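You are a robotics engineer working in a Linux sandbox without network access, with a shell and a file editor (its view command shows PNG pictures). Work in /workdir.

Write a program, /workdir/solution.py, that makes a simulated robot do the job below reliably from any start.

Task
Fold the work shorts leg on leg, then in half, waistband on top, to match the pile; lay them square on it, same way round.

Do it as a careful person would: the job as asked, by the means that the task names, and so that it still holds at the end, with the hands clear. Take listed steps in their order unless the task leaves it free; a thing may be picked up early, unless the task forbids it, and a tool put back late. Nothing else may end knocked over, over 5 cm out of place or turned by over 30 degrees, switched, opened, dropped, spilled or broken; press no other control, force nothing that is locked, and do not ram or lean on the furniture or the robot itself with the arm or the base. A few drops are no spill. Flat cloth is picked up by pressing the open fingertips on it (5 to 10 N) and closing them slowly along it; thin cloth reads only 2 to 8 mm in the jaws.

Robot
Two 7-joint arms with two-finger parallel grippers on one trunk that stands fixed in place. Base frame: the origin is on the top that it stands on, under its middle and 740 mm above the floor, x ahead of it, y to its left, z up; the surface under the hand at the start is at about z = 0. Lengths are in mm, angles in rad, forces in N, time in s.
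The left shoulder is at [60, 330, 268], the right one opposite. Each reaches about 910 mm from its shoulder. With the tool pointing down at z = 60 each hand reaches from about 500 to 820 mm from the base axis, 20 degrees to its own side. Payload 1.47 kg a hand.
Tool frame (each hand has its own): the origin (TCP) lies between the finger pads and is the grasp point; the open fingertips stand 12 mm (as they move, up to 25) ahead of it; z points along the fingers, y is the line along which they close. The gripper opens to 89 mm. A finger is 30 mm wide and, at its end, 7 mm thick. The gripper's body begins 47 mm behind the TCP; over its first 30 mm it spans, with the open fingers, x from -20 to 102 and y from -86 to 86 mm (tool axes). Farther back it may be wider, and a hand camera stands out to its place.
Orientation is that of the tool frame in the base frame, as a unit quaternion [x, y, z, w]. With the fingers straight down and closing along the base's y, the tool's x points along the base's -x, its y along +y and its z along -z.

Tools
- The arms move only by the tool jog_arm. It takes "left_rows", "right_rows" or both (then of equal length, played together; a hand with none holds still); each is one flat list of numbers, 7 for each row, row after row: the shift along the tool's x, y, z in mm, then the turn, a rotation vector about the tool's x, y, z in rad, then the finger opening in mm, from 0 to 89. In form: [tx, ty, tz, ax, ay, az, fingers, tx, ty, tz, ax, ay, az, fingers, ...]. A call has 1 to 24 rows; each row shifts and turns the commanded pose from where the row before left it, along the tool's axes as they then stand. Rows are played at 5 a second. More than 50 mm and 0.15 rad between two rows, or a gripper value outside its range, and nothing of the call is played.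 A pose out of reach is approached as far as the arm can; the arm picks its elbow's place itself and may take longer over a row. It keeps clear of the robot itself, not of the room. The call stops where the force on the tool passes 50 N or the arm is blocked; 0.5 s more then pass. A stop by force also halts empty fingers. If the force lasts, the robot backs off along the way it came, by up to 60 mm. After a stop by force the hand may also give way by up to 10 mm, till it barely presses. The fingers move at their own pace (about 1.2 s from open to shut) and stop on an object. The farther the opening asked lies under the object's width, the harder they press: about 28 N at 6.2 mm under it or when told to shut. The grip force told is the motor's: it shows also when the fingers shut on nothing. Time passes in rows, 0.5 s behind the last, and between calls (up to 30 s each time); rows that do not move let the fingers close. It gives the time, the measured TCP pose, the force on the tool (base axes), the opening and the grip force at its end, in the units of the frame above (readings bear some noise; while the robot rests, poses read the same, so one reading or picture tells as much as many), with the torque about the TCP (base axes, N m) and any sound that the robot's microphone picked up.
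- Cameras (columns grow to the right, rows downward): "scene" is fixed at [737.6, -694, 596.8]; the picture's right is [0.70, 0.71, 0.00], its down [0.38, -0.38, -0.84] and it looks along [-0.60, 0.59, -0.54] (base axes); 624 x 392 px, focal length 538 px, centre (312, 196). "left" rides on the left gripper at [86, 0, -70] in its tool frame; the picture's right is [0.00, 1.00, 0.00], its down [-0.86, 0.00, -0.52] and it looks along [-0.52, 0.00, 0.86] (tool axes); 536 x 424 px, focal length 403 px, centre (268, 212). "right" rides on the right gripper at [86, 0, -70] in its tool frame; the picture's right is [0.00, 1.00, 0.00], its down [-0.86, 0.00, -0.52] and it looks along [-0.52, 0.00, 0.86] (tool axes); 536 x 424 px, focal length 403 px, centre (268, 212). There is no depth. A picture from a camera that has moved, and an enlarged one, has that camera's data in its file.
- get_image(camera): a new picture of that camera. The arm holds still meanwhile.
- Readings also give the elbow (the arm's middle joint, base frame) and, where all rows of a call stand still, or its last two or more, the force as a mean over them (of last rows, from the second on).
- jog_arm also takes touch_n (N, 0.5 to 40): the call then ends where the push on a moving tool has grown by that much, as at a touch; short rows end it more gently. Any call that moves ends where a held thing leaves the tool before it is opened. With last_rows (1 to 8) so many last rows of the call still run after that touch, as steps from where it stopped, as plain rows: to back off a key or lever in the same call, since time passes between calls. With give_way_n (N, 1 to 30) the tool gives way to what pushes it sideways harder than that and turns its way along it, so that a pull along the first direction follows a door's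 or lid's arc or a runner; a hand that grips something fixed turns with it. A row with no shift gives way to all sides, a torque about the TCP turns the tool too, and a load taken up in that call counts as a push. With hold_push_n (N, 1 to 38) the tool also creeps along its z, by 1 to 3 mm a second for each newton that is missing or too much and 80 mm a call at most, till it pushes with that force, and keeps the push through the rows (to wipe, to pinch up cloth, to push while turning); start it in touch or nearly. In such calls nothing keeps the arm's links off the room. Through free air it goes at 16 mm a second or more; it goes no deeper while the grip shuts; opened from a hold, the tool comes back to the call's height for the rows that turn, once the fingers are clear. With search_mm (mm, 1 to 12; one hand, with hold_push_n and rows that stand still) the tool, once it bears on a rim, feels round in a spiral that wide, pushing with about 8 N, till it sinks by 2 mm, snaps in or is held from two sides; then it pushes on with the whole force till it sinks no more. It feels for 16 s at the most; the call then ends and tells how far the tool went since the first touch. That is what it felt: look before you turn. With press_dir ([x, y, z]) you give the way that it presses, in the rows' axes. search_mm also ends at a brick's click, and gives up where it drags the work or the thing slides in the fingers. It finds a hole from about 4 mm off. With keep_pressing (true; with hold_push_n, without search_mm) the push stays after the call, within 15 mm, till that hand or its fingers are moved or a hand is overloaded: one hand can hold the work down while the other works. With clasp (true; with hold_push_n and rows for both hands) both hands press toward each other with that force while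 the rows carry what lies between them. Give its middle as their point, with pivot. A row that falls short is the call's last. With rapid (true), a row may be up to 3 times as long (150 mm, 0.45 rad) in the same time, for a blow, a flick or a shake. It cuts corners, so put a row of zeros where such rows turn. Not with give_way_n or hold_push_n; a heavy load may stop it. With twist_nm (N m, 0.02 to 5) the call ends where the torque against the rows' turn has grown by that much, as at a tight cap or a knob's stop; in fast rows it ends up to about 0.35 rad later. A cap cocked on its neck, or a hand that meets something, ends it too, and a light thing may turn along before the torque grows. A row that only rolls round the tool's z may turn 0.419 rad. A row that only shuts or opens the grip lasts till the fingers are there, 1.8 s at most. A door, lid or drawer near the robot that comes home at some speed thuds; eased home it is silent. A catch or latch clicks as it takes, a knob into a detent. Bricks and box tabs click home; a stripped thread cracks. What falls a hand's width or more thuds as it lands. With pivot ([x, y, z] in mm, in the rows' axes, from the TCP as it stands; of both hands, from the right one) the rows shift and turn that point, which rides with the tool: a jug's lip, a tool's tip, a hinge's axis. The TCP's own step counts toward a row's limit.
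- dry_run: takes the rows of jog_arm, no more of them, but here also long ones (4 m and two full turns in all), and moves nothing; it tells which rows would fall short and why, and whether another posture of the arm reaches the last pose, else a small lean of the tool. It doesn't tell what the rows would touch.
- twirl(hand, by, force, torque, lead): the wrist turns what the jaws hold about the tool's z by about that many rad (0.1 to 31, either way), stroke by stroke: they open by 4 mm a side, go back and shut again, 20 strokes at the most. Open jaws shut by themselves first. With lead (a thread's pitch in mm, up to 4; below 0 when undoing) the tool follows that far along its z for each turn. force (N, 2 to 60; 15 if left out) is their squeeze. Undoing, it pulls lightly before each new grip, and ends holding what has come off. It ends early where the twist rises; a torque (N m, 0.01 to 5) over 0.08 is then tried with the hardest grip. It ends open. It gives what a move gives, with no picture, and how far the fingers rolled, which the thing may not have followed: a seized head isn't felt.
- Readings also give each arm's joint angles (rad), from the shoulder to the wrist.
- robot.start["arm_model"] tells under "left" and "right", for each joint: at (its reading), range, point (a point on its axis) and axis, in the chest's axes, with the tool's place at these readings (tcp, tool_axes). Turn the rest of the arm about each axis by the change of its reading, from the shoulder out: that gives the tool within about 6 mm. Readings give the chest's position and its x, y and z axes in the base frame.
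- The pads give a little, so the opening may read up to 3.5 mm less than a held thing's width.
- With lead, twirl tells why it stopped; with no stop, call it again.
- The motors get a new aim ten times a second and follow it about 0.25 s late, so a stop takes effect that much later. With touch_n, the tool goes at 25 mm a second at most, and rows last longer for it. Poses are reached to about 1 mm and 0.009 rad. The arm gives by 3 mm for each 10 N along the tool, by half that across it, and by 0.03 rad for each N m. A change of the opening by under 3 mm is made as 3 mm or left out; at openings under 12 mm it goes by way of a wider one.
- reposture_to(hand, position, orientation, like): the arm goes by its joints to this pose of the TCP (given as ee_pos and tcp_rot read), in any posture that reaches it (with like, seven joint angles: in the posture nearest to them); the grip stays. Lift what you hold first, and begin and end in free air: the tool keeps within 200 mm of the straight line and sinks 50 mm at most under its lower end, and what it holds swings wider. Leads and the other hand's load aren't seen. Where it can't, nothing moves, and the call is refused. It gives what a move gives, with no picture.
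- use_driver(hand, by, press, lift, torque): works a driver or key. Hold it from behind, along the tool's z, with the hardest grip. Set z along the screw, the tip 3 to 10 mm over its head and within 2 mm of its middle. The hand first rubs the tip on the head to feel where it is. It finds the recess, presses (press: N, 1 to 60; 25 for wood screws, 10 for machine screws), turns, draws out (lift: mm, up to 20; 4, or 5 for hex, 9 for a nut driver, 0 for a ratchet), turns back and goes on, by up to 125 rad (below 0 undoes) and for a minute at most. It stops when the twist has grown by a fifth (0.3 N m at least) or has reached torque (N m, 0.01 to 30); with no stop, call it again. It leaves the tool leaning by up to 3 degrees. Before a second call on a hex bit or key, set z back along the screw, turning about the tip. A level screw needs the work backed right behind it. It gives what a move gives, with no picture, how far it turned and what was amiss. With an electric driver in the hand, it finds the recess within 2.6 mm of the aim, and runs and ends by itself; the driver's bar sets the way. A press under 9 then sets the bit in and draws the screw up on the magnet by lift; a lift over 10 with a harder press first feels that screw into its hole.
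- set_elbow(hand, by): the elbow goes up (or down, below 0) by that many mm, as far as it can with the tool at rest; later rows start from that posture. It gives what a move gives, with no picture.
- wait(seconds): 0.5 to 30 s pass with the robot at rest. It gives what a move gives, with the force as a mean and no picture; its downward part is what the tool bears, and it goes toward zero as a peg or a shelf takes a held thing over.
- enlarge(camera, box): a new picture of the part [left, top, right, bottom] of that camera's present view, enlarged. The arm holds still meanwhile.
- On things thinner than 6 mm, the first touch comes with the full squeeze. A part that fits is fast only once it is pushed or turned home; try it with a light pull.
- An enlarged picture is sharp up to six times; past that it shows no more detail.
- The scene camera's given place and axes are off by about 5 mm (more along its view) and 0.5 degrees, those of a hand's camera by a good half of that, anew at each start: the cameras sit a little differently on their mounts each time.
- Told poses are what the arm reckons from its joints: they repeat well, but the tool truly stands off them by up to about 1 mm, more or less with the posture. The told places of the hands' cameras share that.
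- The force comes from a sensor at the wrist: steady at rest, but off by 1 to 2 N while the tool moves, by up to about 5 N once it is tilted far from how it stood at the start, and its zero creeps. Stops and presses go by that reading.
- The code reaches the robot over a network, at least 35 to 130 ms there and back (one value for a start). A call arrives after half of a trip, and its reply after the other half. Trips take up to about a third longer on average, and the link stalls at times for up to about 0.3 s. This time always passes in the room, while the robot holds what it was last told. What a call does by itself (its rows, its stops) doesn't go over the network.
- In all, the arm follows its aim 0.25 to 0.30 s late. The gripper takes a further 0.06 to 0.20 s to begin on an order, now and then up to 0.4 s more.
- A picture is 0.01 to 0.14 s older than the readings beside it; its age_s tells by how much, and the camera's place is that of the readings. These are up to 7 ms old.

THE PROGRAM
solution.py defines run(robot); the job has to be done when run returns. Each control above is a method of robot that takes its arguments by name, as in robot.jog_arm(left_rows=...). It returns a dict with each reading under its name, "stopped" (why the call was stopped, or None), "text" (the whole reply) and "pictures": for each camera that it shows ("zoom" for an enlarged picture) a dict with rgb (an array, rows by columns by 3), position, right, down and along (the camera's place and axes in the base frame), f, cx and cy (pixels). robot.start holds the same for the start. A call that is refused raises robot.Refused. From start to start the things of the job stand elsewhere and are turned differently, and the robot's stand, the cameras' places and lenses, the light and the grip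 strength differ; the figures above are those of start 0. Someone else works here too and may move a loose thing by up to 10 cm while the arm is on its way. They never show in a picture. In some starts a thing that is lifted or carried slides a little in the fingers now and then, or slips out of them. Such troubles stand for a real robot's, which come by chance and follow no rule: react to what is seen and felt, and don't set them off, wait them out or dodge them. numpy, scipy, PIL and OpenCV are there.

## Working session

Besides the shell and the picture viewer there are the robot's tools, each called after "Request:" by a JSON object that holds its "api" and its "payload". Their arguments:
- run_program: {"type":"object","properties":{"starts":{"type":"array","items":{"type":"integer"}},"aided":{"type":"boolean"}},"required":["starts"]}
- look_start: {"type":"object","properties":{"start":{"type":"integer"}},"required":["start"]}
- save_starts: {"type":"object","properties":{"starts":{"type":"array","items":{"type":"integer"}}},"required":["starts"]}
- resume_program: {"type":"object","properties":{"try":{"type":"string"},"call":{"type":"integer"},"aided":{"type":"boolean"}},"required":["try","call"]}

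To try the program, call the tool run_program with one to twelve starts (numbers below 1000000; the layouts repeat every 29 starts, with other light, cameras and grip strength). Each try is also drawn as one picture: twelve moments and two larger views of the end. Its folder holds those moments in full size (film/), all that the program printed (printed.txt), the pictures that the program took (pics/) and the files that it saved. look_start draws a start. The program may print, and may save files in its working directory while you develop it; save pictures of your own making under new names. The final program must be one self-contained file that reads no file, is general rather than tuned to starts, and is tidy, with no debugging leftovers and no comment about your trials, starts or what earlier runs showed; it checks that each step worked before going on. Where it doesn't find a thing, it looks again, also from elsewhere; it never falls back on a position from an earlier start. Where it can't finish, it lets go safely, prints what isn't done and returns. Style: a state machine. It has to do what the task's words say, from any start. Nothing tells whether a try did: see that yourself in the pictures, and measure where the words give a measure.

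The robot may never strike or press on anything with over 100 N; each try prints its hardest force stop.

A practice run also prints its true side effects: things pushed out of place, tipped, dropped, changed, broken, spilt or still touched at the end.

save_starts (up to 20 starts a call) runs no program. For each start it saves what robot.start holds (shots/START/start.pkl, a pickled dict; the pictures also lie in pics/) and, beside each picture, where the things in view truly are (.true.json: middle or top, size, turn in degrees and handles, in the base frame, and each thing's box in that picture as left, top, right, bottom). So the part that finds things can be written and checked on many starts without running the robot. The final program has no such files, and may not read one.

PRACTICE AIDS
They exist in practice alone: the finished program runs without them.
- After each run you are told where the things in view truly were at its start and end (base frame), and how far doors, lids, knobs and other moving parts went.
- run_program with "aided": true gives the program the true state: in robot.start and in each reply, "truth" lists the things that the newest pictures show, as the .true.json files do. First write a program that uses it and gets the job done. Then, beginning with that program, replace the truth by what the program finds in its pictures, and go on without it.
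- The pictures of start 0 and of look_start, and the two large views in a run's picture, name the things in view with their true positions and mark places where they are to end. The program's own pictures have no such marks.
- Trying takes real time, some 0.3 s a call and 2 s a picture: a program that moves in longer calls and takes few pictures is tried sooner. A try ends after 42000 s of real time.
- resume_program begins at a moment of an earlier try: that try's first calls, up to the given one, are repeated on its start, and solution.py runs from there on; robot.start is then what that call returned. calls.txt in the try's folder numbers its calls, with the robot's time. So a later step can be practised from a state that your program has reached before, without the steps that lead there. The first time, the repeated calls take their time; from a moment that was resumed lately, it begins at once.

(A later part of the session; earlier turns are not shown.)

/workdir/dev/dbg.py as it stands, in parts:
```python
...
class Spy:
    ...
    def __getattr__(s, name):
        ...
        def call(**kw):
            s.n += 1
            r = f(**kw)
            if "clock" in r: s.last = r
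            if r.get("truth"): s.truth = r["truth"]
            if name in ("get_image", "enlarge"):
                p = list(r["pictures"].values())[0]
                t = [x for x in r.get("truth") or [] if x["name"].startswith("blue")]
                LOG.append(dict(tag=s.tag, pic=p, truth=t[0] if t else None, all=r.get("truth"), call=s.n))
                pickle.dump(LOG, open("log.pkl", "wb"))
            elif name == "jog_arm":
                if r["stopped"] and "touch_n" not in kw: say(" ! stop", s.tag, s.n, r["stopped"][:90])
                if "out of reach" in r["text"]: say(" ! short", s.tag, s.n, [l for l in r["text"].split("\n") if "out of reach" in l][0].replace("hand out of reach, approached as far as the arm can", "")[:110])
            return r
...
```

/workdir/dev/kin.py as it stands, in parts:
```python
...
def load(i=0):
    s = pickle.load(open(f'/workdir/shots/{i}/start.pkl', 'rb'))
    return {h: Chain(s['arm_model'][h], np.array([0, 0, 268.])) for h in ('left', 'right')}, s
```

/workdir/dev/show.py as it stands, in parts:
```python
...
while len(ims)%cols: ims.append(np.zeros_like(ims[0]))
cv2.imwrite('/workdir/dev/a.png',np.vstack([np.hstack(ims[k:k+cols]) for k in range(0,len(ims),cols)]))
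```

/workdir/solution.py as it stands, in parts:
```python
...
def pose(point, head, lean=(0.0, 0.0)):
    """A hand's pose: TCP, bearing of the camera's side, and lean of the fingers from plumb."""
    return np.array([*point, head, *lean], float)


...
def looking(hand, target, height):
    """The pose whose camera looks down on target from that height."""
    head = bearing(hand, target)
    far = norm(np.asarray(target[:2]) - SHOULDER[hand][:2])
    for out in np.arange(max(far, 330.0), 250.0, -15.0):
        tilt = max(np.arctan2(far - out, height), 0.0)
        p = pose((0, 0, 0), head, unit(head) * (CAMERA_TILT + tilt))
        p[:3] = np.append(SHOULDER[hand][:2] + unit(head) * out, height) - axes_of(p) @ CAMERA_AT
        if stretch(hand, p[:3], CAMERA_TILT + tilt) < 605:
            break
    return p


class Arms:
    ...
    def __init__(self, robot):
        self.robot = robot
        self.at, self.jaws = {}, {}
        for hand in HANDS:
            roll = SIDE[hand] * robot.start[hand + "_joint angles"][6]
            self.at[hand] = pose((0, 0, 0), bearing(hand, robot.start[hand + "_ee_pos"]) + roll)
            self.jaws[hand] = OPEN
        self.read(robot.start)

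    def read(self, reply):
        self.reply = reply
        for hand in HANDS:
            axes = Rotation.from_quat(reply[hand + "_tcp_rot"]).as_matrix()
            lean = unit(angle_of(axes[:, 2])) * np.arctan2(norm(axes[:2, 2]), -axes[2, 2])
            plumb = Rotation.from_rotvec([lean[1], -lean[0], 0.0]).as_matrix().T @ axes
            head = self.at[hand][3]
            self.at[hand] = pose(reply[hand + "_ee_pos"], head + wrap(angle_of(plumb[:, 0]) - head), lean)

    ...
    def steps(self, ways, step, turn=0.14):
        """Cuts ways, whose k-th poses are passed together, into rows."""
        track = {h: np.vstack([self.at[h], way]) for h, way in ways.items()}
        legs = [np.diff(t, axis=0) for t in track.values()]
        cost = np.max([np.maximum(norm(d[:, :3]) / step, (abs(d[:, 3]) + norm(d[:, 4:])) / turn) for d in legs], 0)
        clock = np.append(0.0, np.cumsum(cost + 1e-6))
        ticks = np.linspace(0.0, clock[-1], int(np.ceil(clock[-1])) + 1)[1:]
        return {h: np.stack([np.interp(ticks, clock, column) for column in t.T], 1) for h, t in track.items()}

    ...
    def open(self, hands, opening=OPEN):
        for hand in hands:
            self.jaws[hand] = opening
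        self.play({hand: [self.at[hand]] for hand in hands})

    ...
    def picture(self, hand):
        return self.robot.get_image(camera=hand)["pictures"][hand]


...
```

```bash
cd /workdir
mkdir -p src && cat > src/1_arms.py <<'E'
"""Folds the work shorts leg on leg, then in half, and lays them square on the pile.

Every step looks from above, pinches the cloth, lets it hang and draws it down flat.
Lengths are in mm and angles in rad, in the base frame.
"""
import cv2
import numpy as np
from scipy import ndimage, optimize
from scipy.spatial.transform import Rotation

HANDS = ("left", "right")
SIDE = {"left": 1.0, "right": -1.0}
SHOULDER = {"left": np.array([60.0, 330.0, 268.0]), "right": np.array([60.0, -330.0, 268.0])}
UPPER_ARM, FOREARM, HAND_LENGTH, WRIST_OFFSET = 298.0, 351.0, 246.0, 76.0
CAMERA_AT = np.array([86.0, 0.0, -70.0])
CAMERA_TILT = 0.544
OPEN = 89.0
QUARTER = np.pi / 2
LEANS = np.stack(np.meshgrid(*[np.arange(-1.4, 1.41, 0.04)] * 2), -1).reshape(-1, 2)
LEANS = LEANS[np.hypot(*LEANS.T) < 1.41]


class Setback(Exception):
    """A step did not work; the job goes on from the state that the shorts are in."""


def unit(angle):
    return np.stack([np.cos(angle), np.sin(angle)], -1)


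def angle_of(v):
    return np.arctan2(v[..., 1], v[..., 0])


def wrap(angle, period=2 * np.pi):
    return (angle + period / 2) % period - period / 2


def norm(v):
    return np.linalg.norm(v, axis=-1)


def lack(value, least):
    return np.maximum(least - value, 0.0)


def raised(points, z):
    points = np.asarray(points, float)[..., :2]
    return np.concatenate([points, np.broadcast_to(z, points.shape[:-1])[..., None]], -1)


def other(hand):
    return HANDS[1 - HANDS.index(hand)]


# ---------------------------------------------------------------- poses

def pose(point, head, lean=(0.0, 0.0)):
    """A hand's pose: TCP, bearing of the camera's side, and lean of the fingers from plumb."""
    return np.array([*point, head, *lean], float)


def axes_of(p):
    lean = Rotation.from_rotvec([p[5], -p[4], 0.0])
    return (lean * Rotation.from_rotvec([0.0, 0.0, p[3]])).as_matrix() @ np.diag([1.0, -1.0, -1.0])


def bearing(hand, point):
    return angle_of(np.asarray(point)[..., :2] - SHOULDER[hand][:2])


def radius(hand, point):
    return norm(np.asarray(point)[..., :2] - SHOULDER[hand][:2])


def wrist(hand, point, lean):
    """The back of the hand and the forearm's end, from the shoulder."""
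    size = norm(lean)
    fingers = raised(lean * np.sinc(size / np.pi)[..., None], -np.cos(size))
    back = point - SHOULDER[hand] - HAND_LENGTH * fingers
    aside = back - np.sum(back * fingers, -1, keepdims=True) * fingers
    return back, back - WRIST_OFFSET * aside / (norm(aside)[..., None] + 1e-6)


def stretch(hand, point, lean):
    return norm(wrist(hand, point, lean)[1])


def skeleton(hand, point, lean):
    """Points along the arm, with its elbow up."""
    back, end = wrist(hand, point, lean)
    far = np.clip(norm(end), 100.0, UPPER_ARM + FOREARM - 1.0)
    rise = np.arctan2(end[..., 2], norm(end[..., :2]))
    rise = rise + np.arccos((far ** 2 + UPPER_ARM ** 2 - FOREARM ** 2) / (2 * far * UPPER_ARM))
    elbow = UPPER_ARM * raised(unit(angle_of(end)) * np.cos(rise)[..., None], np.sin(rise))
    joints = [0 * end, elbow, end, back, point - SHOULDER[hand]]
    parts = [a + (b - a) * s for a, b, n in zip(joints, joints[1:], (4, 6, 1, 4)) for s in np.arange(1, n + 1) / n]
    return np.stack(parts, -2) + SHOULDER[hand]


def clearance(left, right, leans=(np.zeros(2), np.zeros(2))):
    """The least distance between the two arms' middle lines."""
    a, b = skeleton("left", left, leans[0]), skeleton("right", right, leans[1])
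    return norm(a[..., :, None, :] - b[..., None, :, :]).min((-1, -2))


def carrying(hand, point, head, wish=(0.0, 0.0)):
    """The pose at point whose lean is nearest to wish among those that keep the arm bent."""
    far = stretch(hand, np.asarray(point, float), LEANS)
    cost = norm(LEANS - wish) + 0.03 * (lack(605.0, far) + lack(far, 165.0))
    return pose(point, head, LEANS[np.argmin(cost)])


def looking(hand, target, height):
    """The pose whose camera looks down on target from that height."""
    head, far = bearing(hand, target), radius(hand, target)
    for out in np.arange(max(far, 300.0), 240.0, -15.0):
        p = pose((0, 0, 0), head, unit(head) * (CAMERA_TILT + np.arctan2(max(far - out, 0.0), height)))
        p[:3] = raised(SHOULDER[hand][:2] + unit(head) * out, height) - axes_of(p) @ CAMERA_AT
        if stretch(hand, p[:3], p[4:]) < 610.0:
            break
    return p


def facing(hand, point, back):
    """The pose whose camera, under the fingers, looks level at point from the hand's own side."""
    course = -SIDE[hand] * 1.8
    p = pose((0, 0, 0), course + SIDE[hand] * np.pi, unit(course) * (QUARTER - CAMERA_TILT))
    p[:3] = point - raised(unit(course) * back, 0.0) - axes_of(p) @ CAMERA_AT
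    return p


def parked(hand):
    return pose((250.0, SIDE[hand] * 610.0, 330.0), SIDE[hand] * 0.7)


def moved(p, shift):
    return p + np.append(shift, np.zeros(3))


# ---------------------------------------------------------------- arms

class Arms:
    """Moves the hands through poses, and minds what they hold."""

    def __init__(self, robot):
        self.robot = robot
        self.at, self.jaws, self.holding = {}, {}, set()
        for hand in HANDS:
            roll = SIDE[hand] * robot.start[hand + "_joint angles"][6]
            self.at[hand] = pose((0, 0, 0), bearing(hand, robot.start[hand + "_ee_pos"]) + roll)
            self.jaws[hand] = OPEN
        self.read(robot.start)

    def read(self, reply):
        self.reply = reply
        for hand in HANDS:
            axes = Rotation.from_quat(reply[hand + "_tcp_rot"]).as_matrix()
            lean = unit(angle_of(axes[:, 2])) * np.arctan2(norm(axes[:2, 2]), -axes[2, 2])
            plumb = Rotation.from_rotvec([lean[1], -lean[0], 0.0]).as_matrix().T @ axes
            head = self.at[hand][3]
            self.at[hand] = pose(reply[hand + "_ee_pos"], head + wrap(angle_of(plumb[:, 0]) - head), lean)
        lost = {hand for hand in self.holding if reply[hand + "_width"] < 0.4}
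        if lost:
            self.holding -= lost
            raise Setback("the cloth left the %s hand" % " and the ".join(sorted(lost)))

    @staticmethod
    def rows(start, poses, jaws):
        rows = []
        for p, opening in zip(poses, jaws):
            back = axes_of(start).T
            rows += [*back @ (p[:3] - start[:3]), *Rotation.from_matrix(back @ axes_of(p)).as_rotvec(), opening]
            start = p
        return [round(float(v), 5) for v in rows]

    def steps(self, ways, step):
        """Cuts ways, whose k-th poses are passed together, into rows."""
        tracks = {hand: np.vstack([self.at[hand], way]) for hand, way in ways.items()}
        legs = [np.diff(track, axis=0) for track in tracks.values()]
        cost = np.max([np.maximum(norm(d[:, :3]) / step, (abs(d[:, 3]) + norm(d[:, 4:])) / 0.145) for d in legs], 0)
        clock = np.append(0.0, np.cumsum(cost + 1e-6))
        ticks = np.linspace(0.0, clock[-1], int(np.ceil(clock[-1])) + 1)[1:]
        return {hand: np.stack([np.interp(ticks, clock, c) for c in track.T], 1) for hand, track in tracks.items()}

    def play(self, paths, jaws=None, **options):
        """Plays the rows; tells whether all of them ran."""
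        for first in range(0, len(next(iter(paths.values()))), 24):
            rows = {}
            for hand, path in paths.items():
                part = path[first:first + 24]
                start = path[first - 1] if first else self.at[hand]
                rows[hand + "_rows"] = self.rows(start, part, jaws or [self.jaws[hand]] * len(part))
            heads = {hand: self.at[hand][3] for hand in paths}
            reply = self.robot.jog_arm(**rows, **options)
            ran = not reply["stopped"] and "out of reach" not in reply["text"]
            for hand, path in paths.items():
                goal = path[first:first + 24][-1][3]
                self.at[hand][3] = goal if ran else (goal + heads[hand]) / 2
            self.read(reply)
            if not ran:
                return False
        return True

    def go(self, ways, step=47.0, **options):
        return self.play(self.steps(ways, step), **options)

    def must(self, ways, step=47.0):
        if not self.go(ways, step) and max(norm(self.at[h][:3] - ways[h][-1][:3]) for h in ways) > 25.0:
            raise Setback("a hand did not get to its place")

    def wait(self, seconds):
        self.read(self.robot.wait(seconds=seconds))

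    def set_jaws(self, hands, opening):
        self.holding -= set(hands)
        self.jaws.update({hand: opening for hand in hands})
        self.play({hand: [self.at[hand]] for hand in hands})

    def confirm_hold(self, hands):
        self.jaws.update({hand: 0.0 for hand in hands})
        self.holding |= set(hands)
        self.read(self.reply)

    def picture(self, hand):
        return self.robot.get_image(camera=hand)["pictures"][hand]

    def span(self):
        return self.at["left"][:3] - self.at["right"][:3]

    def tension(self):
        pull = np.subtract(self.reply["right_wrist_force"], self.reply["left_wrist_force"])
        return pull @ self.span() / norm(self.span()) / 2
E
cat > src/2_sight.py <<'E'


# ---------------------------------------------------------------- sight

CELL = 2.0
CORNER = np.array([-100.0, -900.0])
CELLS = CORNER + CELL * np.stack(np.meshgrid(np.arange(550), np.arange(950), indexing="ij"), -1)
CLOTH_BLUE, WOOD_BLUE = -0.33, -0.88

# One side of the flat shorts: out from the centre seam, and down from the waist.
LENGTH, WAIST, HEM, CROTCH = 470.0, 188.0, 290.0, 265.0
PATTERN = np.array([(0, 0), (WAIST, 0), (WAIST, 40), (211, 68), (245, 150), (273, CROTCH),
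                    (HEM, LENGTH), (15, LENGTH), (0, CROTCH)], float)
# A piece of the pile: out from its straight side, and from its fold toward its waistband.
PIECE = np.array([(0, 0), (272, 0), (HEM, 40), (HEM, 197), (211, 197), (WAIST, 224), (WAIST, 264), (0, 264)], float)


class Frame:
    """A place and a turn on the table, or an array of them."""

    def __init__(self, origin, turn):
        self.origin, self.turn = np.asarray(origin, float), turn

    def __call__(self, x, y):
        x, y = np.asarray(x, float)[..., None], np.asarray(y, float)[..., None]
        return self.origin + x * unit(self.turn) + y * unit(self.turn + QUARTER)

    def local(self, points):
        d = np.asarray(points)[..., :2] - self.origin
        return np.stack([d @ unit(self.turn), d @ unit(self.turn + QUARTER)], -1)


def project(picture, points):
    d = np.asarray(points, float) - picture["position"]
    depth = np.maximum(d @ picture["along"], 1.0)
    return np.stack([picture["cx"] + picture["f"] * (d @ picture["right"]) / depth,
                     picture["cy"] + picture["f"] * (d @ picture["down"]) / depth], -1)


def sample(image, picture, points):
    """The image's values at these points; NaN where the picture doesn't show them."""
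    pixels = project(picture, points).astype(np.float32)
    return cv2.remap(image, pixels[..., 0], pixels[..., 1], cv2.INTER_LINEAR,
                     borderMode=cv2.BORDER_CONSTANT, borderValue=np.nan)


def slopes(picture):
    rows, columns = np.indices(picture["rgb"].shape[:2])
    return (columns - picture["cx"]) / picture["f"], (rows - picture["cy"]) / picture["f"]


def blueness(picture):
    """Log of blue over red, counted from the cloth's own; NaN where the open fingers stand."""
    rgb = cv2.GaussianBlur(picture["rgb"][:, :, :3].astype(np.float32), (0, 0), 0.7) + 4.0
    blue = np.log(rgb[..., 2] / rgb[..., 0])
    cloth = blue[blue > 0.15]
    blue -= np.median(cloth) if cloth.size > 1500 else 0.42
    across, down = slopes(picture)
    blue[(down > 0.15) & (abs(across) > 0.29)] = np.nan
    return blue


def plan_view(pictures, z):
    """Blueness over the table's cells."""
    return np.fmax.reduce([sample(blueness(p), p, raised(CELLS, z)) for p in pictures])


def largest(mask):
    labels, count = ndimage.label(mask)
    return labels == 1 + np.argmax(np.bincount(labels.ravel())[1:]) if count else mask


def depth_in(mask):
    """How far each cell lies inside the mask; below zero outside it."""
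    inner, outer = (cv2.distanceTransform(m.astype(np.uint8), cv2.DIST_L2, 5) for m in (mask, ~mask))
    return CELL * np.where(mask, np.minimum(inner, 1e3) - 0.5, 0.5 - np.minimum(outer, 1e3))


def lookup(field, points):
    index = np.moveaxis((np.asarray(points)[..., :2] - CORNER) / CELL, -1, 0)
    return ndimage.map_coordinates(field, index.reshape(2, -1), order=1, mode="nearest").reshape(index.shape[1:])


def filled(polygon):
    corners = np.round((polygon - CORNER) / CELL * 16)[:, ::-1].astype(np.int32)
    return cv2.fillPoly(np.zeros(CELLS.shape[:2], np.uint8), [corners], 1, shift=4) > 0


def hull(mask):
    return filled(cv2.convexHull(CELLS[mask].astype(np.float32))[:, 0])


def outline(polygon, spacing=8.0):
    ends = zip(polygon, np.roll(polygon, -1, 0))
    return np.vstack([np.linspace(a, b, int(norm(b - a) / spacing) + 1, endpoint=False) for a, b in ends])


def fit(depth, points, frame, weights=1.0):
    """Moves frame so that the points, given in it, lie on the edge of the mask whose depth is given."""
    middle = points.mean(0)

    def placed(v):
        return Frame(Frame(frame(*middle) + v[:2], frame.turn + v[2] / 200)(*-middle), frame.turn + v[2] / 200)

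    best = optimize.least_squares(lambda v: weights * lookup(depth, placed(v)(*points.T)), np.full(3, 0.5),
                                  loss="cauchy", f_scale=4.0, diff_step=None, x_scale=10.0, max_nfev=60)
    return placed(best.x)


def find_pile(cloth, near=None):
    """The top piece's frame, and the share of its outline that lies on the cloth's edge."""
    depth, rim = depth_in(cloth), outline(PIECE)
    middles = CELLS[::6, ::6][depth[::6, ::6] > 80.0]
    if near is not None:
        middles = middles[norm(middles - near) < 170.0]
    if not len(middles):
        return None, 0.0
    turns = np.radians(np.arange(0.0, 360.0, 6.0))
    shapes = Frame(np.zeros(2), turns[:, None])(*(rim[::3] - rim.mean(0)).T)
    cost = np.minimum(abs(lookup(depth, middles[:, None, None] + shapes) - 4.0), 25.0).mean(-1)
    m, t = np.unravel_index(np.argmin(cost), cost.shape)
    frame = Frame(Frame(middles[m], turns[t])(*-rim.mean(0)), turns[t])
    # The piece underneath may show at the fold and the hems, so those edges count little.
    frame = fit(depth, rim, frame, np.where((rim[:, 1] > 200.0) | (rim[:, 0] < 1.0) & (rim[:, 1] > 130.0), 1.0, 0.2))
    return frame, np.mean(abs(lookup(depth, frame(*rim.T)) - 7.0) < 15.0)


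def lowest_corner(pictures, nearest, farthest):
    """Where to take the hanging cloth: just above the lowest point of its outline, ranged by stereo."""
    main = pictures[0]
    shades = [np.clip(blueness(p) / -CLOTH_BLUE * 1.5 + 2.0, 0.0, 1.0) for p in pictures]
    cloth = largest(ndimage.binary_opening(shades[0] > 0.5, iterations=2))
    across, down = slopes(main)
    rays = main["along"] + across[..., None] * np.asarray(main["right"]) + down[..., None] * np.asarray(main["down"])
    edge = cloth & ~ndimage.binary_erosion(cloth, border_value=1)
    ranges = 1.0 / np.linspace(1.0 / farthest, 1.0 / nearest, 110)
    costs = []
    for far in ranges:
        errors = [abs(sample(s, p, main["position"] + rays * far) - shades[0]) for s, p in zip(shades[1:], pictures[1:])]
        costs.append(cv2.blur(np.nan_to_num(sum(errors), nan=0.3), (25, 25))[edge])
    costs = np.array(costs)
    best = costs.argmin(0)
    points = main["position"] + rays[edge] * ranges[best][:, None]
    sure = (costs.min(0) < 0.12) & (best > 0) & (best < len(ranges) - 1) & (points[:, 2] > 70.0)
    if sure.sum() < 30:
        return None
    points, far = points[sure], ranges[best][sure]
    tip = np.argsort(points[:, 2])[4]
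    far = np.median(far[norm(points - points[tip]) < 25.0])
    body = main["position"] + rays[cloth] * far
    tip = body[np.argmin(norm(body - points[tip]))]
    inward = body[norm(body - tip) < 55.0].mean(0) - tip
    return tip + inward / norm(inward) * 30.0
E
cat > src/3_plan.py <<'E'


# ---------------------------------------------------------------- where to work

FOLD = 272.0                     # from the waist to the second fold
FOLD_GRIPS = {"right": 25.0, "left": 250.0}
INSET = 20.0


class Site:
    """The table and the pile on it; rates places by how many mm they lack."""

    def __init__(self, table, pile):
        self.table = depth_in(table)
        self.set_pile(pile)
        spots = CELLS[::10, ::10][(self.table[::10, ::10] > 10.0) & (CELLS[::10, ::10, 0] > 40.0)]
        spots = spots[(radius("left", spots) < 850.0) & (radius("right", spots) < 850.0)]
        turns = np.radians(np.arange(0.0, 360.0, 10.0))
        self.lanes = Frame(np.repeat(spots, len(turns), 0), np.tile(turns, len(spots)))

    def set_pile(self, frame):
        self.pile = frame
        self.off_pile = -depth_in(filled(frame(*PIECE.T)) | filled(frame(*(PIECE + (16.0, -20.0)).T)))

    def floor(self, points):
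        """The height of what a hand finds under it there."""
        return np.where(lookup(self.off_pile, points) < 35.0, 32.0, 0.0)

    def hand_cost(self, hand, points, farthest=690.0):
        far = radius(hand, points)
        return (lack(far, 205.0) + lack(farthest, far) + lack(radius(other(hand), points), 200.0)
                + lack(norm(points), 135.0) + lack(points[..., 0], 70.0))

    def pinch_cost(self, hand, points):
        return (self.hand_cost(hand, points) + lack(lookup(self.table, points), 25.0)
                + 0.5 * np.minimum(lack(lookup(self.off_pile, points), 60.0), 90.0))

    def cloth_cost(self, points):
        """For points along the cloth's edge, on the first axis."""
        robot = lack(np.minimum(radius("left", points), radius("right", points)), 80.0) + lack(norm(points), 80.0)
        over = lack(lookup(self.table, points), 5.0)
        return (robot.max(0) + 0.6 * over.mean(0) + lack(110.0, over.max(0))
                + 0.8 * np.minimum(lack(lookup(self.off_pile, points), 15.0), 100.0).mean(0))

    @staticmethod
    def crossing(left, right):
        return lack(clearance(raised(left, 30.0), raised(right, 30.0)), 170.0)

    def pair_cost(self, left, right):
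        return self.pinch_cost("left", left) + self.pinch_cost("right", right) + self.crossing(left, right)

    def choose(self, rough, fine):
        """The best lane: rough rates all of them, fine adds to that for the better ones."""
        cost = rough(self.lanes)
        good = np.argsort(cost)[:1500]
        lanes = Frame(self.lanes.origin[good], self.lanes.turn[good])
        cost = cost[good] + fine(lanes)
        best = np.argmin(cost)
        return Frame(lanes.origin[best], lanes.turn[best]), cost[best]

    def drag_cost(self, lanes, ends, depth, rim):
        """The hands, at ends across the lane, draw the cloth with that rim along it to its origin."""
        cost = self.cloth_cost(lanes(rim[:, :1], rim[:, 1:]))
        for hand, across in ends.items():
            end, start = lanes(0.0, across), lanes(-depth - 30.0, across)
            cost += (self.hand_cost(hand, end, 740.0) + self.hand_cost(hand, start, 760.0)
                     + lack(lookup(self.table, end), 30.0) + 0.1 * self.floor(end))
        return cost

    def spread_lane(self, span, depth, half_width, for_fold):
        """Where to draw the shorts down from two corners; the left hand goes on the lane's right."""
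        ends = {hand: -SIDE[hand] * span / 2 for hand in HANDS}
        rim = outline(np.array([(0, -span / 2), (0, span / 2), (-depth, half_width), (-depth, -half_width)]), 90.0)

        def next_grips(lanes):
            if for_fold:
                return lanes(-INSET, 0.0), lanes(INSET - depth, 0.0)
            return lanes(INSET - depth, INSET - half_width), lanes(INSET - depth, half_width - INSET)

        def rough(lanes):
            a, b = next_grips(lanes)
            either = [self.pinch_cost("left", p) + self.pinch_cost("right", q) for p, q in ((a, b), (b, a))]
            return self.drag_cost(lanes, ends, depth, rim) + 1.5 * np.minimum(*either)

        def fine(lanes):
            a, b = next_grips(lanes)
            return (self.crossing(*(lanes(0.0, ends[hand]) for hand in HANDS))
                    + np.minimum(self.pair_cost(a, b), self.pair_cost(b, a)) + 8.0 * abs(wrap(lanes.turn - np.pi)))

        return self.choose(rough, fine)

    def legs_lane(self, waist_hand):
        """Where to draw the shorts down from their seam; the waist lies on the lane's right."""
        reach = LENGTH / 2 - INSET
        ends = {waist_hand: -reach, other(waist_hand): reach}
        rim = outline(np.column_stack([-PATTERN[:, 0], PATTERN[:, 1] - LENGTH / 2]), 90.0)

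        def grips(lanes):
            return [lanes(-FOLD_GRIPS[hand], FOLD - LENGTH / 2) for hand in HANDS]

        def rough(lanes):
            return (self.drag_cost(lanes, ends, HEM + 20.0, rim) + lack(lookup(self.table, lanes(-HEM, reach)), -20.0)
                    + 1.5 * sum(self.pinch_cost(hand, p) for hand, p in zip(HANDS, grips(lanes)))
                    + 60.0 * lack(np.sin(lanes.turn + np.pi), -0.1))

        def fine(lanes):
            return 1.5 * self.crossing(*grips(lanes)) + sum(
                self.crossing(*(lanes(along, ends[hand]) for hand in HANDS)) for along in (0.0, -HEM))

        return self.choose(rough, fine)

    def hanging_spot(self):
        """Where both hands reach high, well over the table."""
        spots = self.lanes.origin
        far = np.maximum(radius("left", spots), radius("right", spots))
        return spots[np.argmin(lack(465.0, far) + 0.5 * lack(lookup(self.table, spots), 200.0) + lack(spots[:, 0], 360.0))]
E
cat > dev/tplan.py <<'E'
import sys,pickle,time
exec(''.join(open(f'/workdir/src/{n}.py').read() for n in ('1_arms','2_sight','3_plan')))
def site_of(i):
    d=pickle.load(open(f'/workdir/runs/006_start{i}/survey.pkl','rb'))
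    blue=plan_view(d['pics'],15.0); wood=-np.fmax.reduce([-sample(blueness(p),p,raised(CELLS,0.)) for p in d['pics']])<WOOD_BLUE
    table=hull(largest(ndimage.binary_opening(wood|(blue>CLOTH_BLUE),iterations=4)))
    pile,share=find_pile((blue>CLOTH_BLUE)&table)
    return Site(table,pile),blue,share
def px(p): return tuple(int(v) for v in ((1000-p[1])/4,(1000-p[0])/4))
if __name__=='__main__':
  ims=[]
  for i in [0,26,1,8,13,16,2,4,6,12,22,24]:
    t=time.time(); S,blue,share=site_of(i)
    im=np.full(CELLS.shape[:2]+(3,),60,np.uint8); im[S.table>0]=(120,170,200); im[blue>CLOTH_BLUE]=(170,140,120); im[S.off_pile<0]=(120,60,30)
    im=cv2.resize(im[::-1,::-1],None,fx=.5,fy=.5,interpolation=cv2.INTER_AREA)
    def poly(P,col): cv2.polylines(im,[np.array([px(p) for p in P])],True,col,1)
    for h in HANDS: cv2.circle(im,px(SHOULDER[h]),16,(255,255,255),-1)
    cv2.circle(im,px((0,0)),12,(0,0,0),-1); cv2.circle(im,px(S.hanging_spot()),4,(255,0,255),-1)
    o=[]
    L,c=S.spread_lane(540,430,WAIST,False); poly([L(0,-270),L(0,270),L(-430,188),L(-430,-188)],(0,0,255)); o.append(c)
    L,c=S.spread_lane(345,460,HEM,True); poly([L(0,-188),L(0,188),L(-460,290),L(-460,-290)],(0,160,0)); o.append(c)
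    for h,col in (('left',(0,255,255)),('right',(255,255,0))):
        L,c=S.legs_lane(h); poly(L(-PATTERN[:,0],PATTERN[:,1]-LENGTH/2),col); o.append(c)
    cv2.putText(im,f"{i} "+" ".join(str(int(c)) for c in o),(5,20),0,.6,(255,255,255),1); ims.append(im[:,30:])
    print(i,round(share,2),np.round(S.pile(158,139)),round(np.degrees(S.pile.turn),1),round(time.time()-t,1))
  cv2.imwrite('/workdir/dev/a.png',np.vstack([np.hstack(ims[k:k+3]) for k in range(0,12,3)]))
E
python3 dev/tplan.py
```

```text
0 0.46 [ 283. -306.] 137.7 1.0
26 0.49 [ 373. -309.] 114.1 1.0
1 0.96 [366. 299.] 95.8 1.0
8 1.0 [292. 251.] 79.8 1.0
13 1.0 [364. 451.] 102.3 1.0
16 1.0 [361. 289.] 78.0 1.1
2 0.97 [508. 432.] 42.1 0.9
4 1.0 [500. 465.] 30.4 0.9
6 1.0 [500. 393.] 30.2 0.9
12 1.0 [532. 468.] 42.1 1.0
22 0.99 [554. 360.] 48.3 1.1
24 1.0 [519. 360.] 41.9 1.0
```

```bash
cd /workdir; ls -la src dev; cat src/1_arms.py
```

```text
dev:
total 11988
drwxr-xr-x 2 agent agent    4096 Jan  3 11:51 .
drwxr-xr-x 8 agent agent    4096 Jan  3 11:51 ..
-rw-r--r-- 1 agent agent  159615 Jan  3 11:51 a.png
-rw-r--r-- 1 agent agent  889768 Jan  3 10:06 b.png
-rw-r--r-- 1 agent agent    7728 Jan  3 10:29 base.py
-rw-r--r-- 1 agent agent    7723 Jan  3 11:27 core.py
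-rw-r--r-- 1 agent agent    1953 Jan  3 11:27 dbg.py
-rw-r--r-- 1 agent agent    1132 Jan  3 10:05 e1.py
-rw-r--r-- 1 agent agent    1023 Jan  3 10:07 e2.py
-rw-r--r-- 1 agent agent     483 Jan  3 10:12 e3.py
-rw-r--r-- 1 agent agent    1005 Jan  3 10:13 e4.py
-rw-r--r-- 1 agent agent    1089 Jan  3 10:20 e5.py
-rw-r--r-- 1 agent agent    3007 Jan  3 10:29 e6.py
-rw-r--r-- 1 agent agent    1849 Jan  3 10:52 e7.py
-rw-r--r-- 1 agent agent    4423 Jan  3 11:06 f1.py
-rw-r--r-- 1 agent agent    5921 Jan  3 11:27 f2.py
-rw-r--r-- 1 agent agent    2076 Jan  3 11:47 f3.py
-rw-r--r-- 1 agent agent    1756 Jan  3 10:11 kin.py
-rw-r--r-- 1 agent agent 4687655 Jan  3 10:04 m0.png
-rw-r--r-- 1 agent agent 4493009 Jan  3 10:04 m1.png
-rw-r--r-- 1 agent agent 1934279 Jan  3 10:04 m2.png
-rw-r--r-- 1 agent agent     634 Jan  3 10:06 mm.py
-rw-r--r-- 1 agent agent     865 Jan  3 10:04 mont.py
-rw-r--r-- 1 agent agent    1006 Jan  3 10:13 mos.py
-rw-r--r-- 1 agent agent    1288 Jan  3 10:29 show.py
-rw-r--r-- 1 agent agent    1879 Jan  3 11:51 tplan.py

src:
total 36
drwxr-xr-x 2 agent agent 4096 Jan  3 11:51 .
drwxr-xr-x 8 agent agent 4096 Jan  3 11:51 ..
-rw-r--r-- 1 agent agent 9102 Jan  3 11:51 1_arms.py
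-rw-r--r-- 1 agent agent 6903 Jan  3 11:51 2_sight.py
-rw-r--r-- 1 agent agent 5630 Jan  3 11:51 3_plan.py
"""Folds the work shorts leg on leg, then in half, and lays them square on the pile.

Every step looks from above, pinches the cloth, lets it hang and draws it down flat.
Lengths are in mm and angles in rad, in the base frame.
"""
import cv2
import numpy as np
from scipy import ndimage, optimize
from scipy.spatial.transform import Rotation

HANDS = ("left", "right")
SIDE = {"left": 1.0, "right": -1.0}
SHOULDER = {"left": np.array([60.0, 330.0, 268.0]), "right": np.array([60.0, -330.0, 268.0])}
UPPER_ARM, FOREARM, HAND_LENGTH, WRIST_OFFSET = 298.0, 351.0, 246.0, 76.0
CAMERA_AT = np.array([86.0, 0.0, -70.0])
CAMERA_TILT = 0.544
OPEN = 89.0
QUARTER = np.pi / 2
LEANS = np.stack(np.meshgrid(*[np.arange(-1.4, 1.41, 0.04)] * 2), -1).reshape(-1, 2)
LEANS = LEANS[np.hypot(*LEANS.T) < 1.41]


class Setback(Exception):
    """A step did not work; the job goes on from the state that the shorts are in."""


def unit(angle):
    return np.stack([np.cos(angle), np.sin(angle)], -1)


def angle_of(v):
    return np.arctan2(v[..., 1], v[..., 0])


def wrap(angle, period=2 * np.pi):
    return (angle + period / 2) % period - period / 2


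def norm(v):
    return np.linalg.norm(v, axis=-1)


def lack(value, least):
    return np.maximum(least - value, 0.0)


def raised(points, z):
    points = np.asarray(points, float)[..., :2]
    return np.concatenate([points, np.broadcast_to(z, points.shape[:-1])[..., None]], -1)


def other(hand):
    return HANDS[1 - HANDS.index(hand)]


# ---------------------------------------------------------------- poses

def pose(point, head, lean=(0.0, 0.0)):
    """A hand's pose: TCP, bearing of the camera's side, and lean of the fingers from plumb."""
    return np.array([*point, head, *lean], float)


def axes_of(p):
    lean = Rotation.from_rotvec([p[5], -p[4], 0.0])
    return (lean * Rotation.from_rotvec([0.0, 0.0, p[3]])).as_matrix() @ np.diag([1.0, -1.0, -1.0])


def bearing(hand, point):
    return angle_of(np.asarray(point)[..., :2] - SHOULDER[hand][:2])


def radius(hand, point):
    return norm(np.asarray(point)[..., :2] - SHOULDER[hand][:2])


def wrist(hand, point, lean):
    """The back of the hand and the forearm's end, from the shoulder."""
    size = norm(lean)
    fingers = raised(lean * np.sinc(size / np.pi)[..., None], -np.cos(size))
    back = point - SHOULDER[hand] - HAND_LENGTH * fingers
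    aside = back - np.sum(back * fingers, -1, keepdims=True) * fingers
    return back, back - WRIST_OFFSET * aside / (norm(aside)[..., None] + 1e-6)


def stretch(hand, point, lean):
    return norm(wrist(hand, point, lean)[1])


def skeleton(hand, point, lean):
    """Points along the arm, with its elbow up."""
    back, end = wrist(hand, point, lean)
    far = np.clip(norm(end), 100.0, UPPER_ARM + FOREARM - 1.0)
    rise = np.arctan2(end[..., 2], norm(end[..., :2]))
    rise = rise + np.arccos((far ** 2 + UPPER_ARM ** 2 - FOREARM ** 2) / (2 * far * UPPER_ARM))
    elbow = UPPER_ARM * raised(unit(angle_of(end)) * np.cos(rise)[..., None], np.sin(rise))
    joints = [0 * end, elbow, end, back, point - SHOULDER[hand]]
    parts = [a + (b - a) * s for a, b, n in zip(joints, joints[1:], (4, 6, 1, 4)) for s in np.arange(1, n + 1) / n]
    return np.stack(parts, -2) + SHOULDER[hand]


def clearance(left, right, leans=(np.zeros(2), np.zeros(2))):
    """The least distance between the two arms' middle lines."""
    a, b = skeleton("left", left, leans[0]), skeleton("right", right, leans[1])
    return norm(a[..., :, None, :] - b[..., None, :, :]).min((-1, -2))


def carrying(hand, point, head, wish=(0.0, 0.0)):
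    """The pose at point whose lean is nearest to wish among those that keep the arm bent."""
    far = stretch(hand, np.asarray(point, float), LEANS)
    cost = norm(LEANS - wish) + 0.03 * (lack(605.0, far) + lack(far, 165.0))
    return pose(point, head, LEANS[np.argmin(cost)])


def looking(hand, target, height):
    """The pose whose camera looks down on target from that height."""
    head, far = bearing(hand, target), radius(hand, target)
    for out in np.arange(max(far, 300.0), 240.0, -15.0):
        p = pose((0, 0, 0), head, unit(head) * (CAMERA_TILT + np.arctan2(max(far - out, 0.0), height)))
        p[:3] = raised(SHOULDER[hand][:2] + unit(head) * out, height) - axes_of(p) @ CAMERA_AT
        if stretch(hand, p[:3], p[4:]) < 610.0:
            break
    return p


def facing(hand, point, back):
    """The pose whose camera, under the fingers, looks level at point from the hand's own side."""
    course = -SIDE[hand] * 1.8
    p = pose((0, 0, 0), course + SIDE[hand] * np.pi, unit(course) * (QUARTER - CAMERA_TILT))
    p[:3] = point - raised(unit(course) * back, 0.0) - axes_of(p) @ CAMERA_AT
    return p


def parked(hand):
    return pose((250.0, SIDE[hand] * 610.0, 330.0), SIDE[hand] * 0.7)


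def moved(p, shift):
    return p + np.append(shift, np.zeros(3))


# ---------------------------------------------------------------- arms

class Arms:
    """Moves the hands through poses, and minds what they hold."""

    def __init__(self, robot):
        self.robot = robot
        self.at, self.jaws, self.holding = {}, {}, set()
        for hand in HANDS:
            roll = SIDE[hand] * robot.start[hand + "_joint angles"][6]
            self.at[hand] = pose((0, 0, 0), bearing(hand, robot.start[hand + "_ee_pos"]) + roll)
            self.jaws[hand] = OPEN
        self.read(robot.start)

    def read(self, reply):
        self.reply = reply
        for hand in HANDS:
            axes = Rotation.from_quat(reply[hand + "_tcp_rot"]).as_matrix()
            lean = unit(angle_of(axes[:, 2])) * np.arctan2(norm(axes[:2, 2]), -axes[2, 2])
            plumb = Rotation.from_rotvec([lean[1], -lean[0], 0.0]).as_matrix().T @ axes
            head = self.at[hand][3]
            self.at[hand] = pose(reply[hand + "_ee_pos"], head + wrap(angle_of(plumb[:, 0]) - head), lean)
        lost = {hand for hand in self.holding if reply[hand + "_width"] < 0.4}
        if lost:
            self.holding -= lost
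            raise Setback("the cloth left the %s hand" % " and the ".join(sorted(lost)))

    @staticmethod
    def rows(start, poses, jaws):
        rows = []
        for p, opening in zip(poses, jaws):
            back = axes_of(start).T
            rows += [*back @ (p[:3] - start[:3]), *Rotation.from_matrix(back @ axes_of(p)).as_rotvec(), opening]
            start = p
        return [round(float(v), 5) for v in rows]

    def steps(self, ways, step):
        """Cuts ways, whose k-th poses are passed together, into rows."""
        tracks = {hand: np.vstack([self.at[hand], way]) for hand, way in ways.items()}
        legs = [np.diff(track, axis=0) for track in tracks.values()]
        cost = np.max([np.maximum(norm(d[:, :3]) / step, (abs(d[:, 3]) + norm(d[:, 4:])) / 0.145) for d in legs], 0)
        clock = np.append(0.0, np.cumsum(cost + 1e-6))
        ticks = np.linspace(0.0, clock[-1], int(np.ceil(clock[-1])) + 1)[1:]
        return {hand: np.stack([np.interp(ticks, clock, c) for c in track.T], 1) for hand, track in tracks.items()}

    def play(self, paths, jaws=None, **options):
        """Plays the rows; tells whether all of them ran."""
        for first in range(0, len(next(iter(paths.values()))), 24):
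            rows = {}
            for hand, path in paths.items():
                part = path[first:first + 24]
                start = path[first - 1] if first else self.at[hand]
                rows[hand + "_rows"] = self.rows(start, part, jaws or [self.jaws[hand]] * len(part))
            heads = {hand: self.at[hand][3] for hand in paths}
            reply = self.robot.jog_arm(**rows, **options)
            ran = not reply["stopped"] and "out of reach" not in reply["text"]
            for hand, path in paths.items():
                goal = path[first:first + 24][-1][3]
                self.at[hand][3] = goal if ran else (goal + heads[hand]) / 2
            self.read(reply)
            if not ran:
                return False
        return True

    def go(self, ways, step=47.0, **options):
        return self.play(self.steps(ways, step), **options)

    def must(self, ways, step=47.0):
        if not self.go(ways, step) and max(norm(self.at[h][:3] - ways[h][-1][:3]) for h in ways) > 25.0:
            raise Setback("a hand did not get to its place")

    def wait(self, seconds):
        self.read(self.robot.wait(seconds=seconds))

    def set_jaws(self, hands, opening):
        self.holding -= set(hands)
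        self.jaws.update({hand: opening for hand in hands})
        self.play({hand: [self.at[hand]] for hand in hands})

    def confirm_hold(self, hands):
        self.jaws.update({hand: 0.0 for hand in hands})
        self.holding |= set(hands)
        self.read(self.reply)

    def picture(self, hand):
        return self.robot.get_image(camera=hand)["pictures"][hand]

    def span(self):
        return self.at["left"][:3] - self.at["right"][:3]

    def tension(self):
        pull = np.subtract(self.reply["right_wrist_force"], self.reply["left_wrist_force"])
        return pull @ self.span() / norm(self.span()) / 2
```

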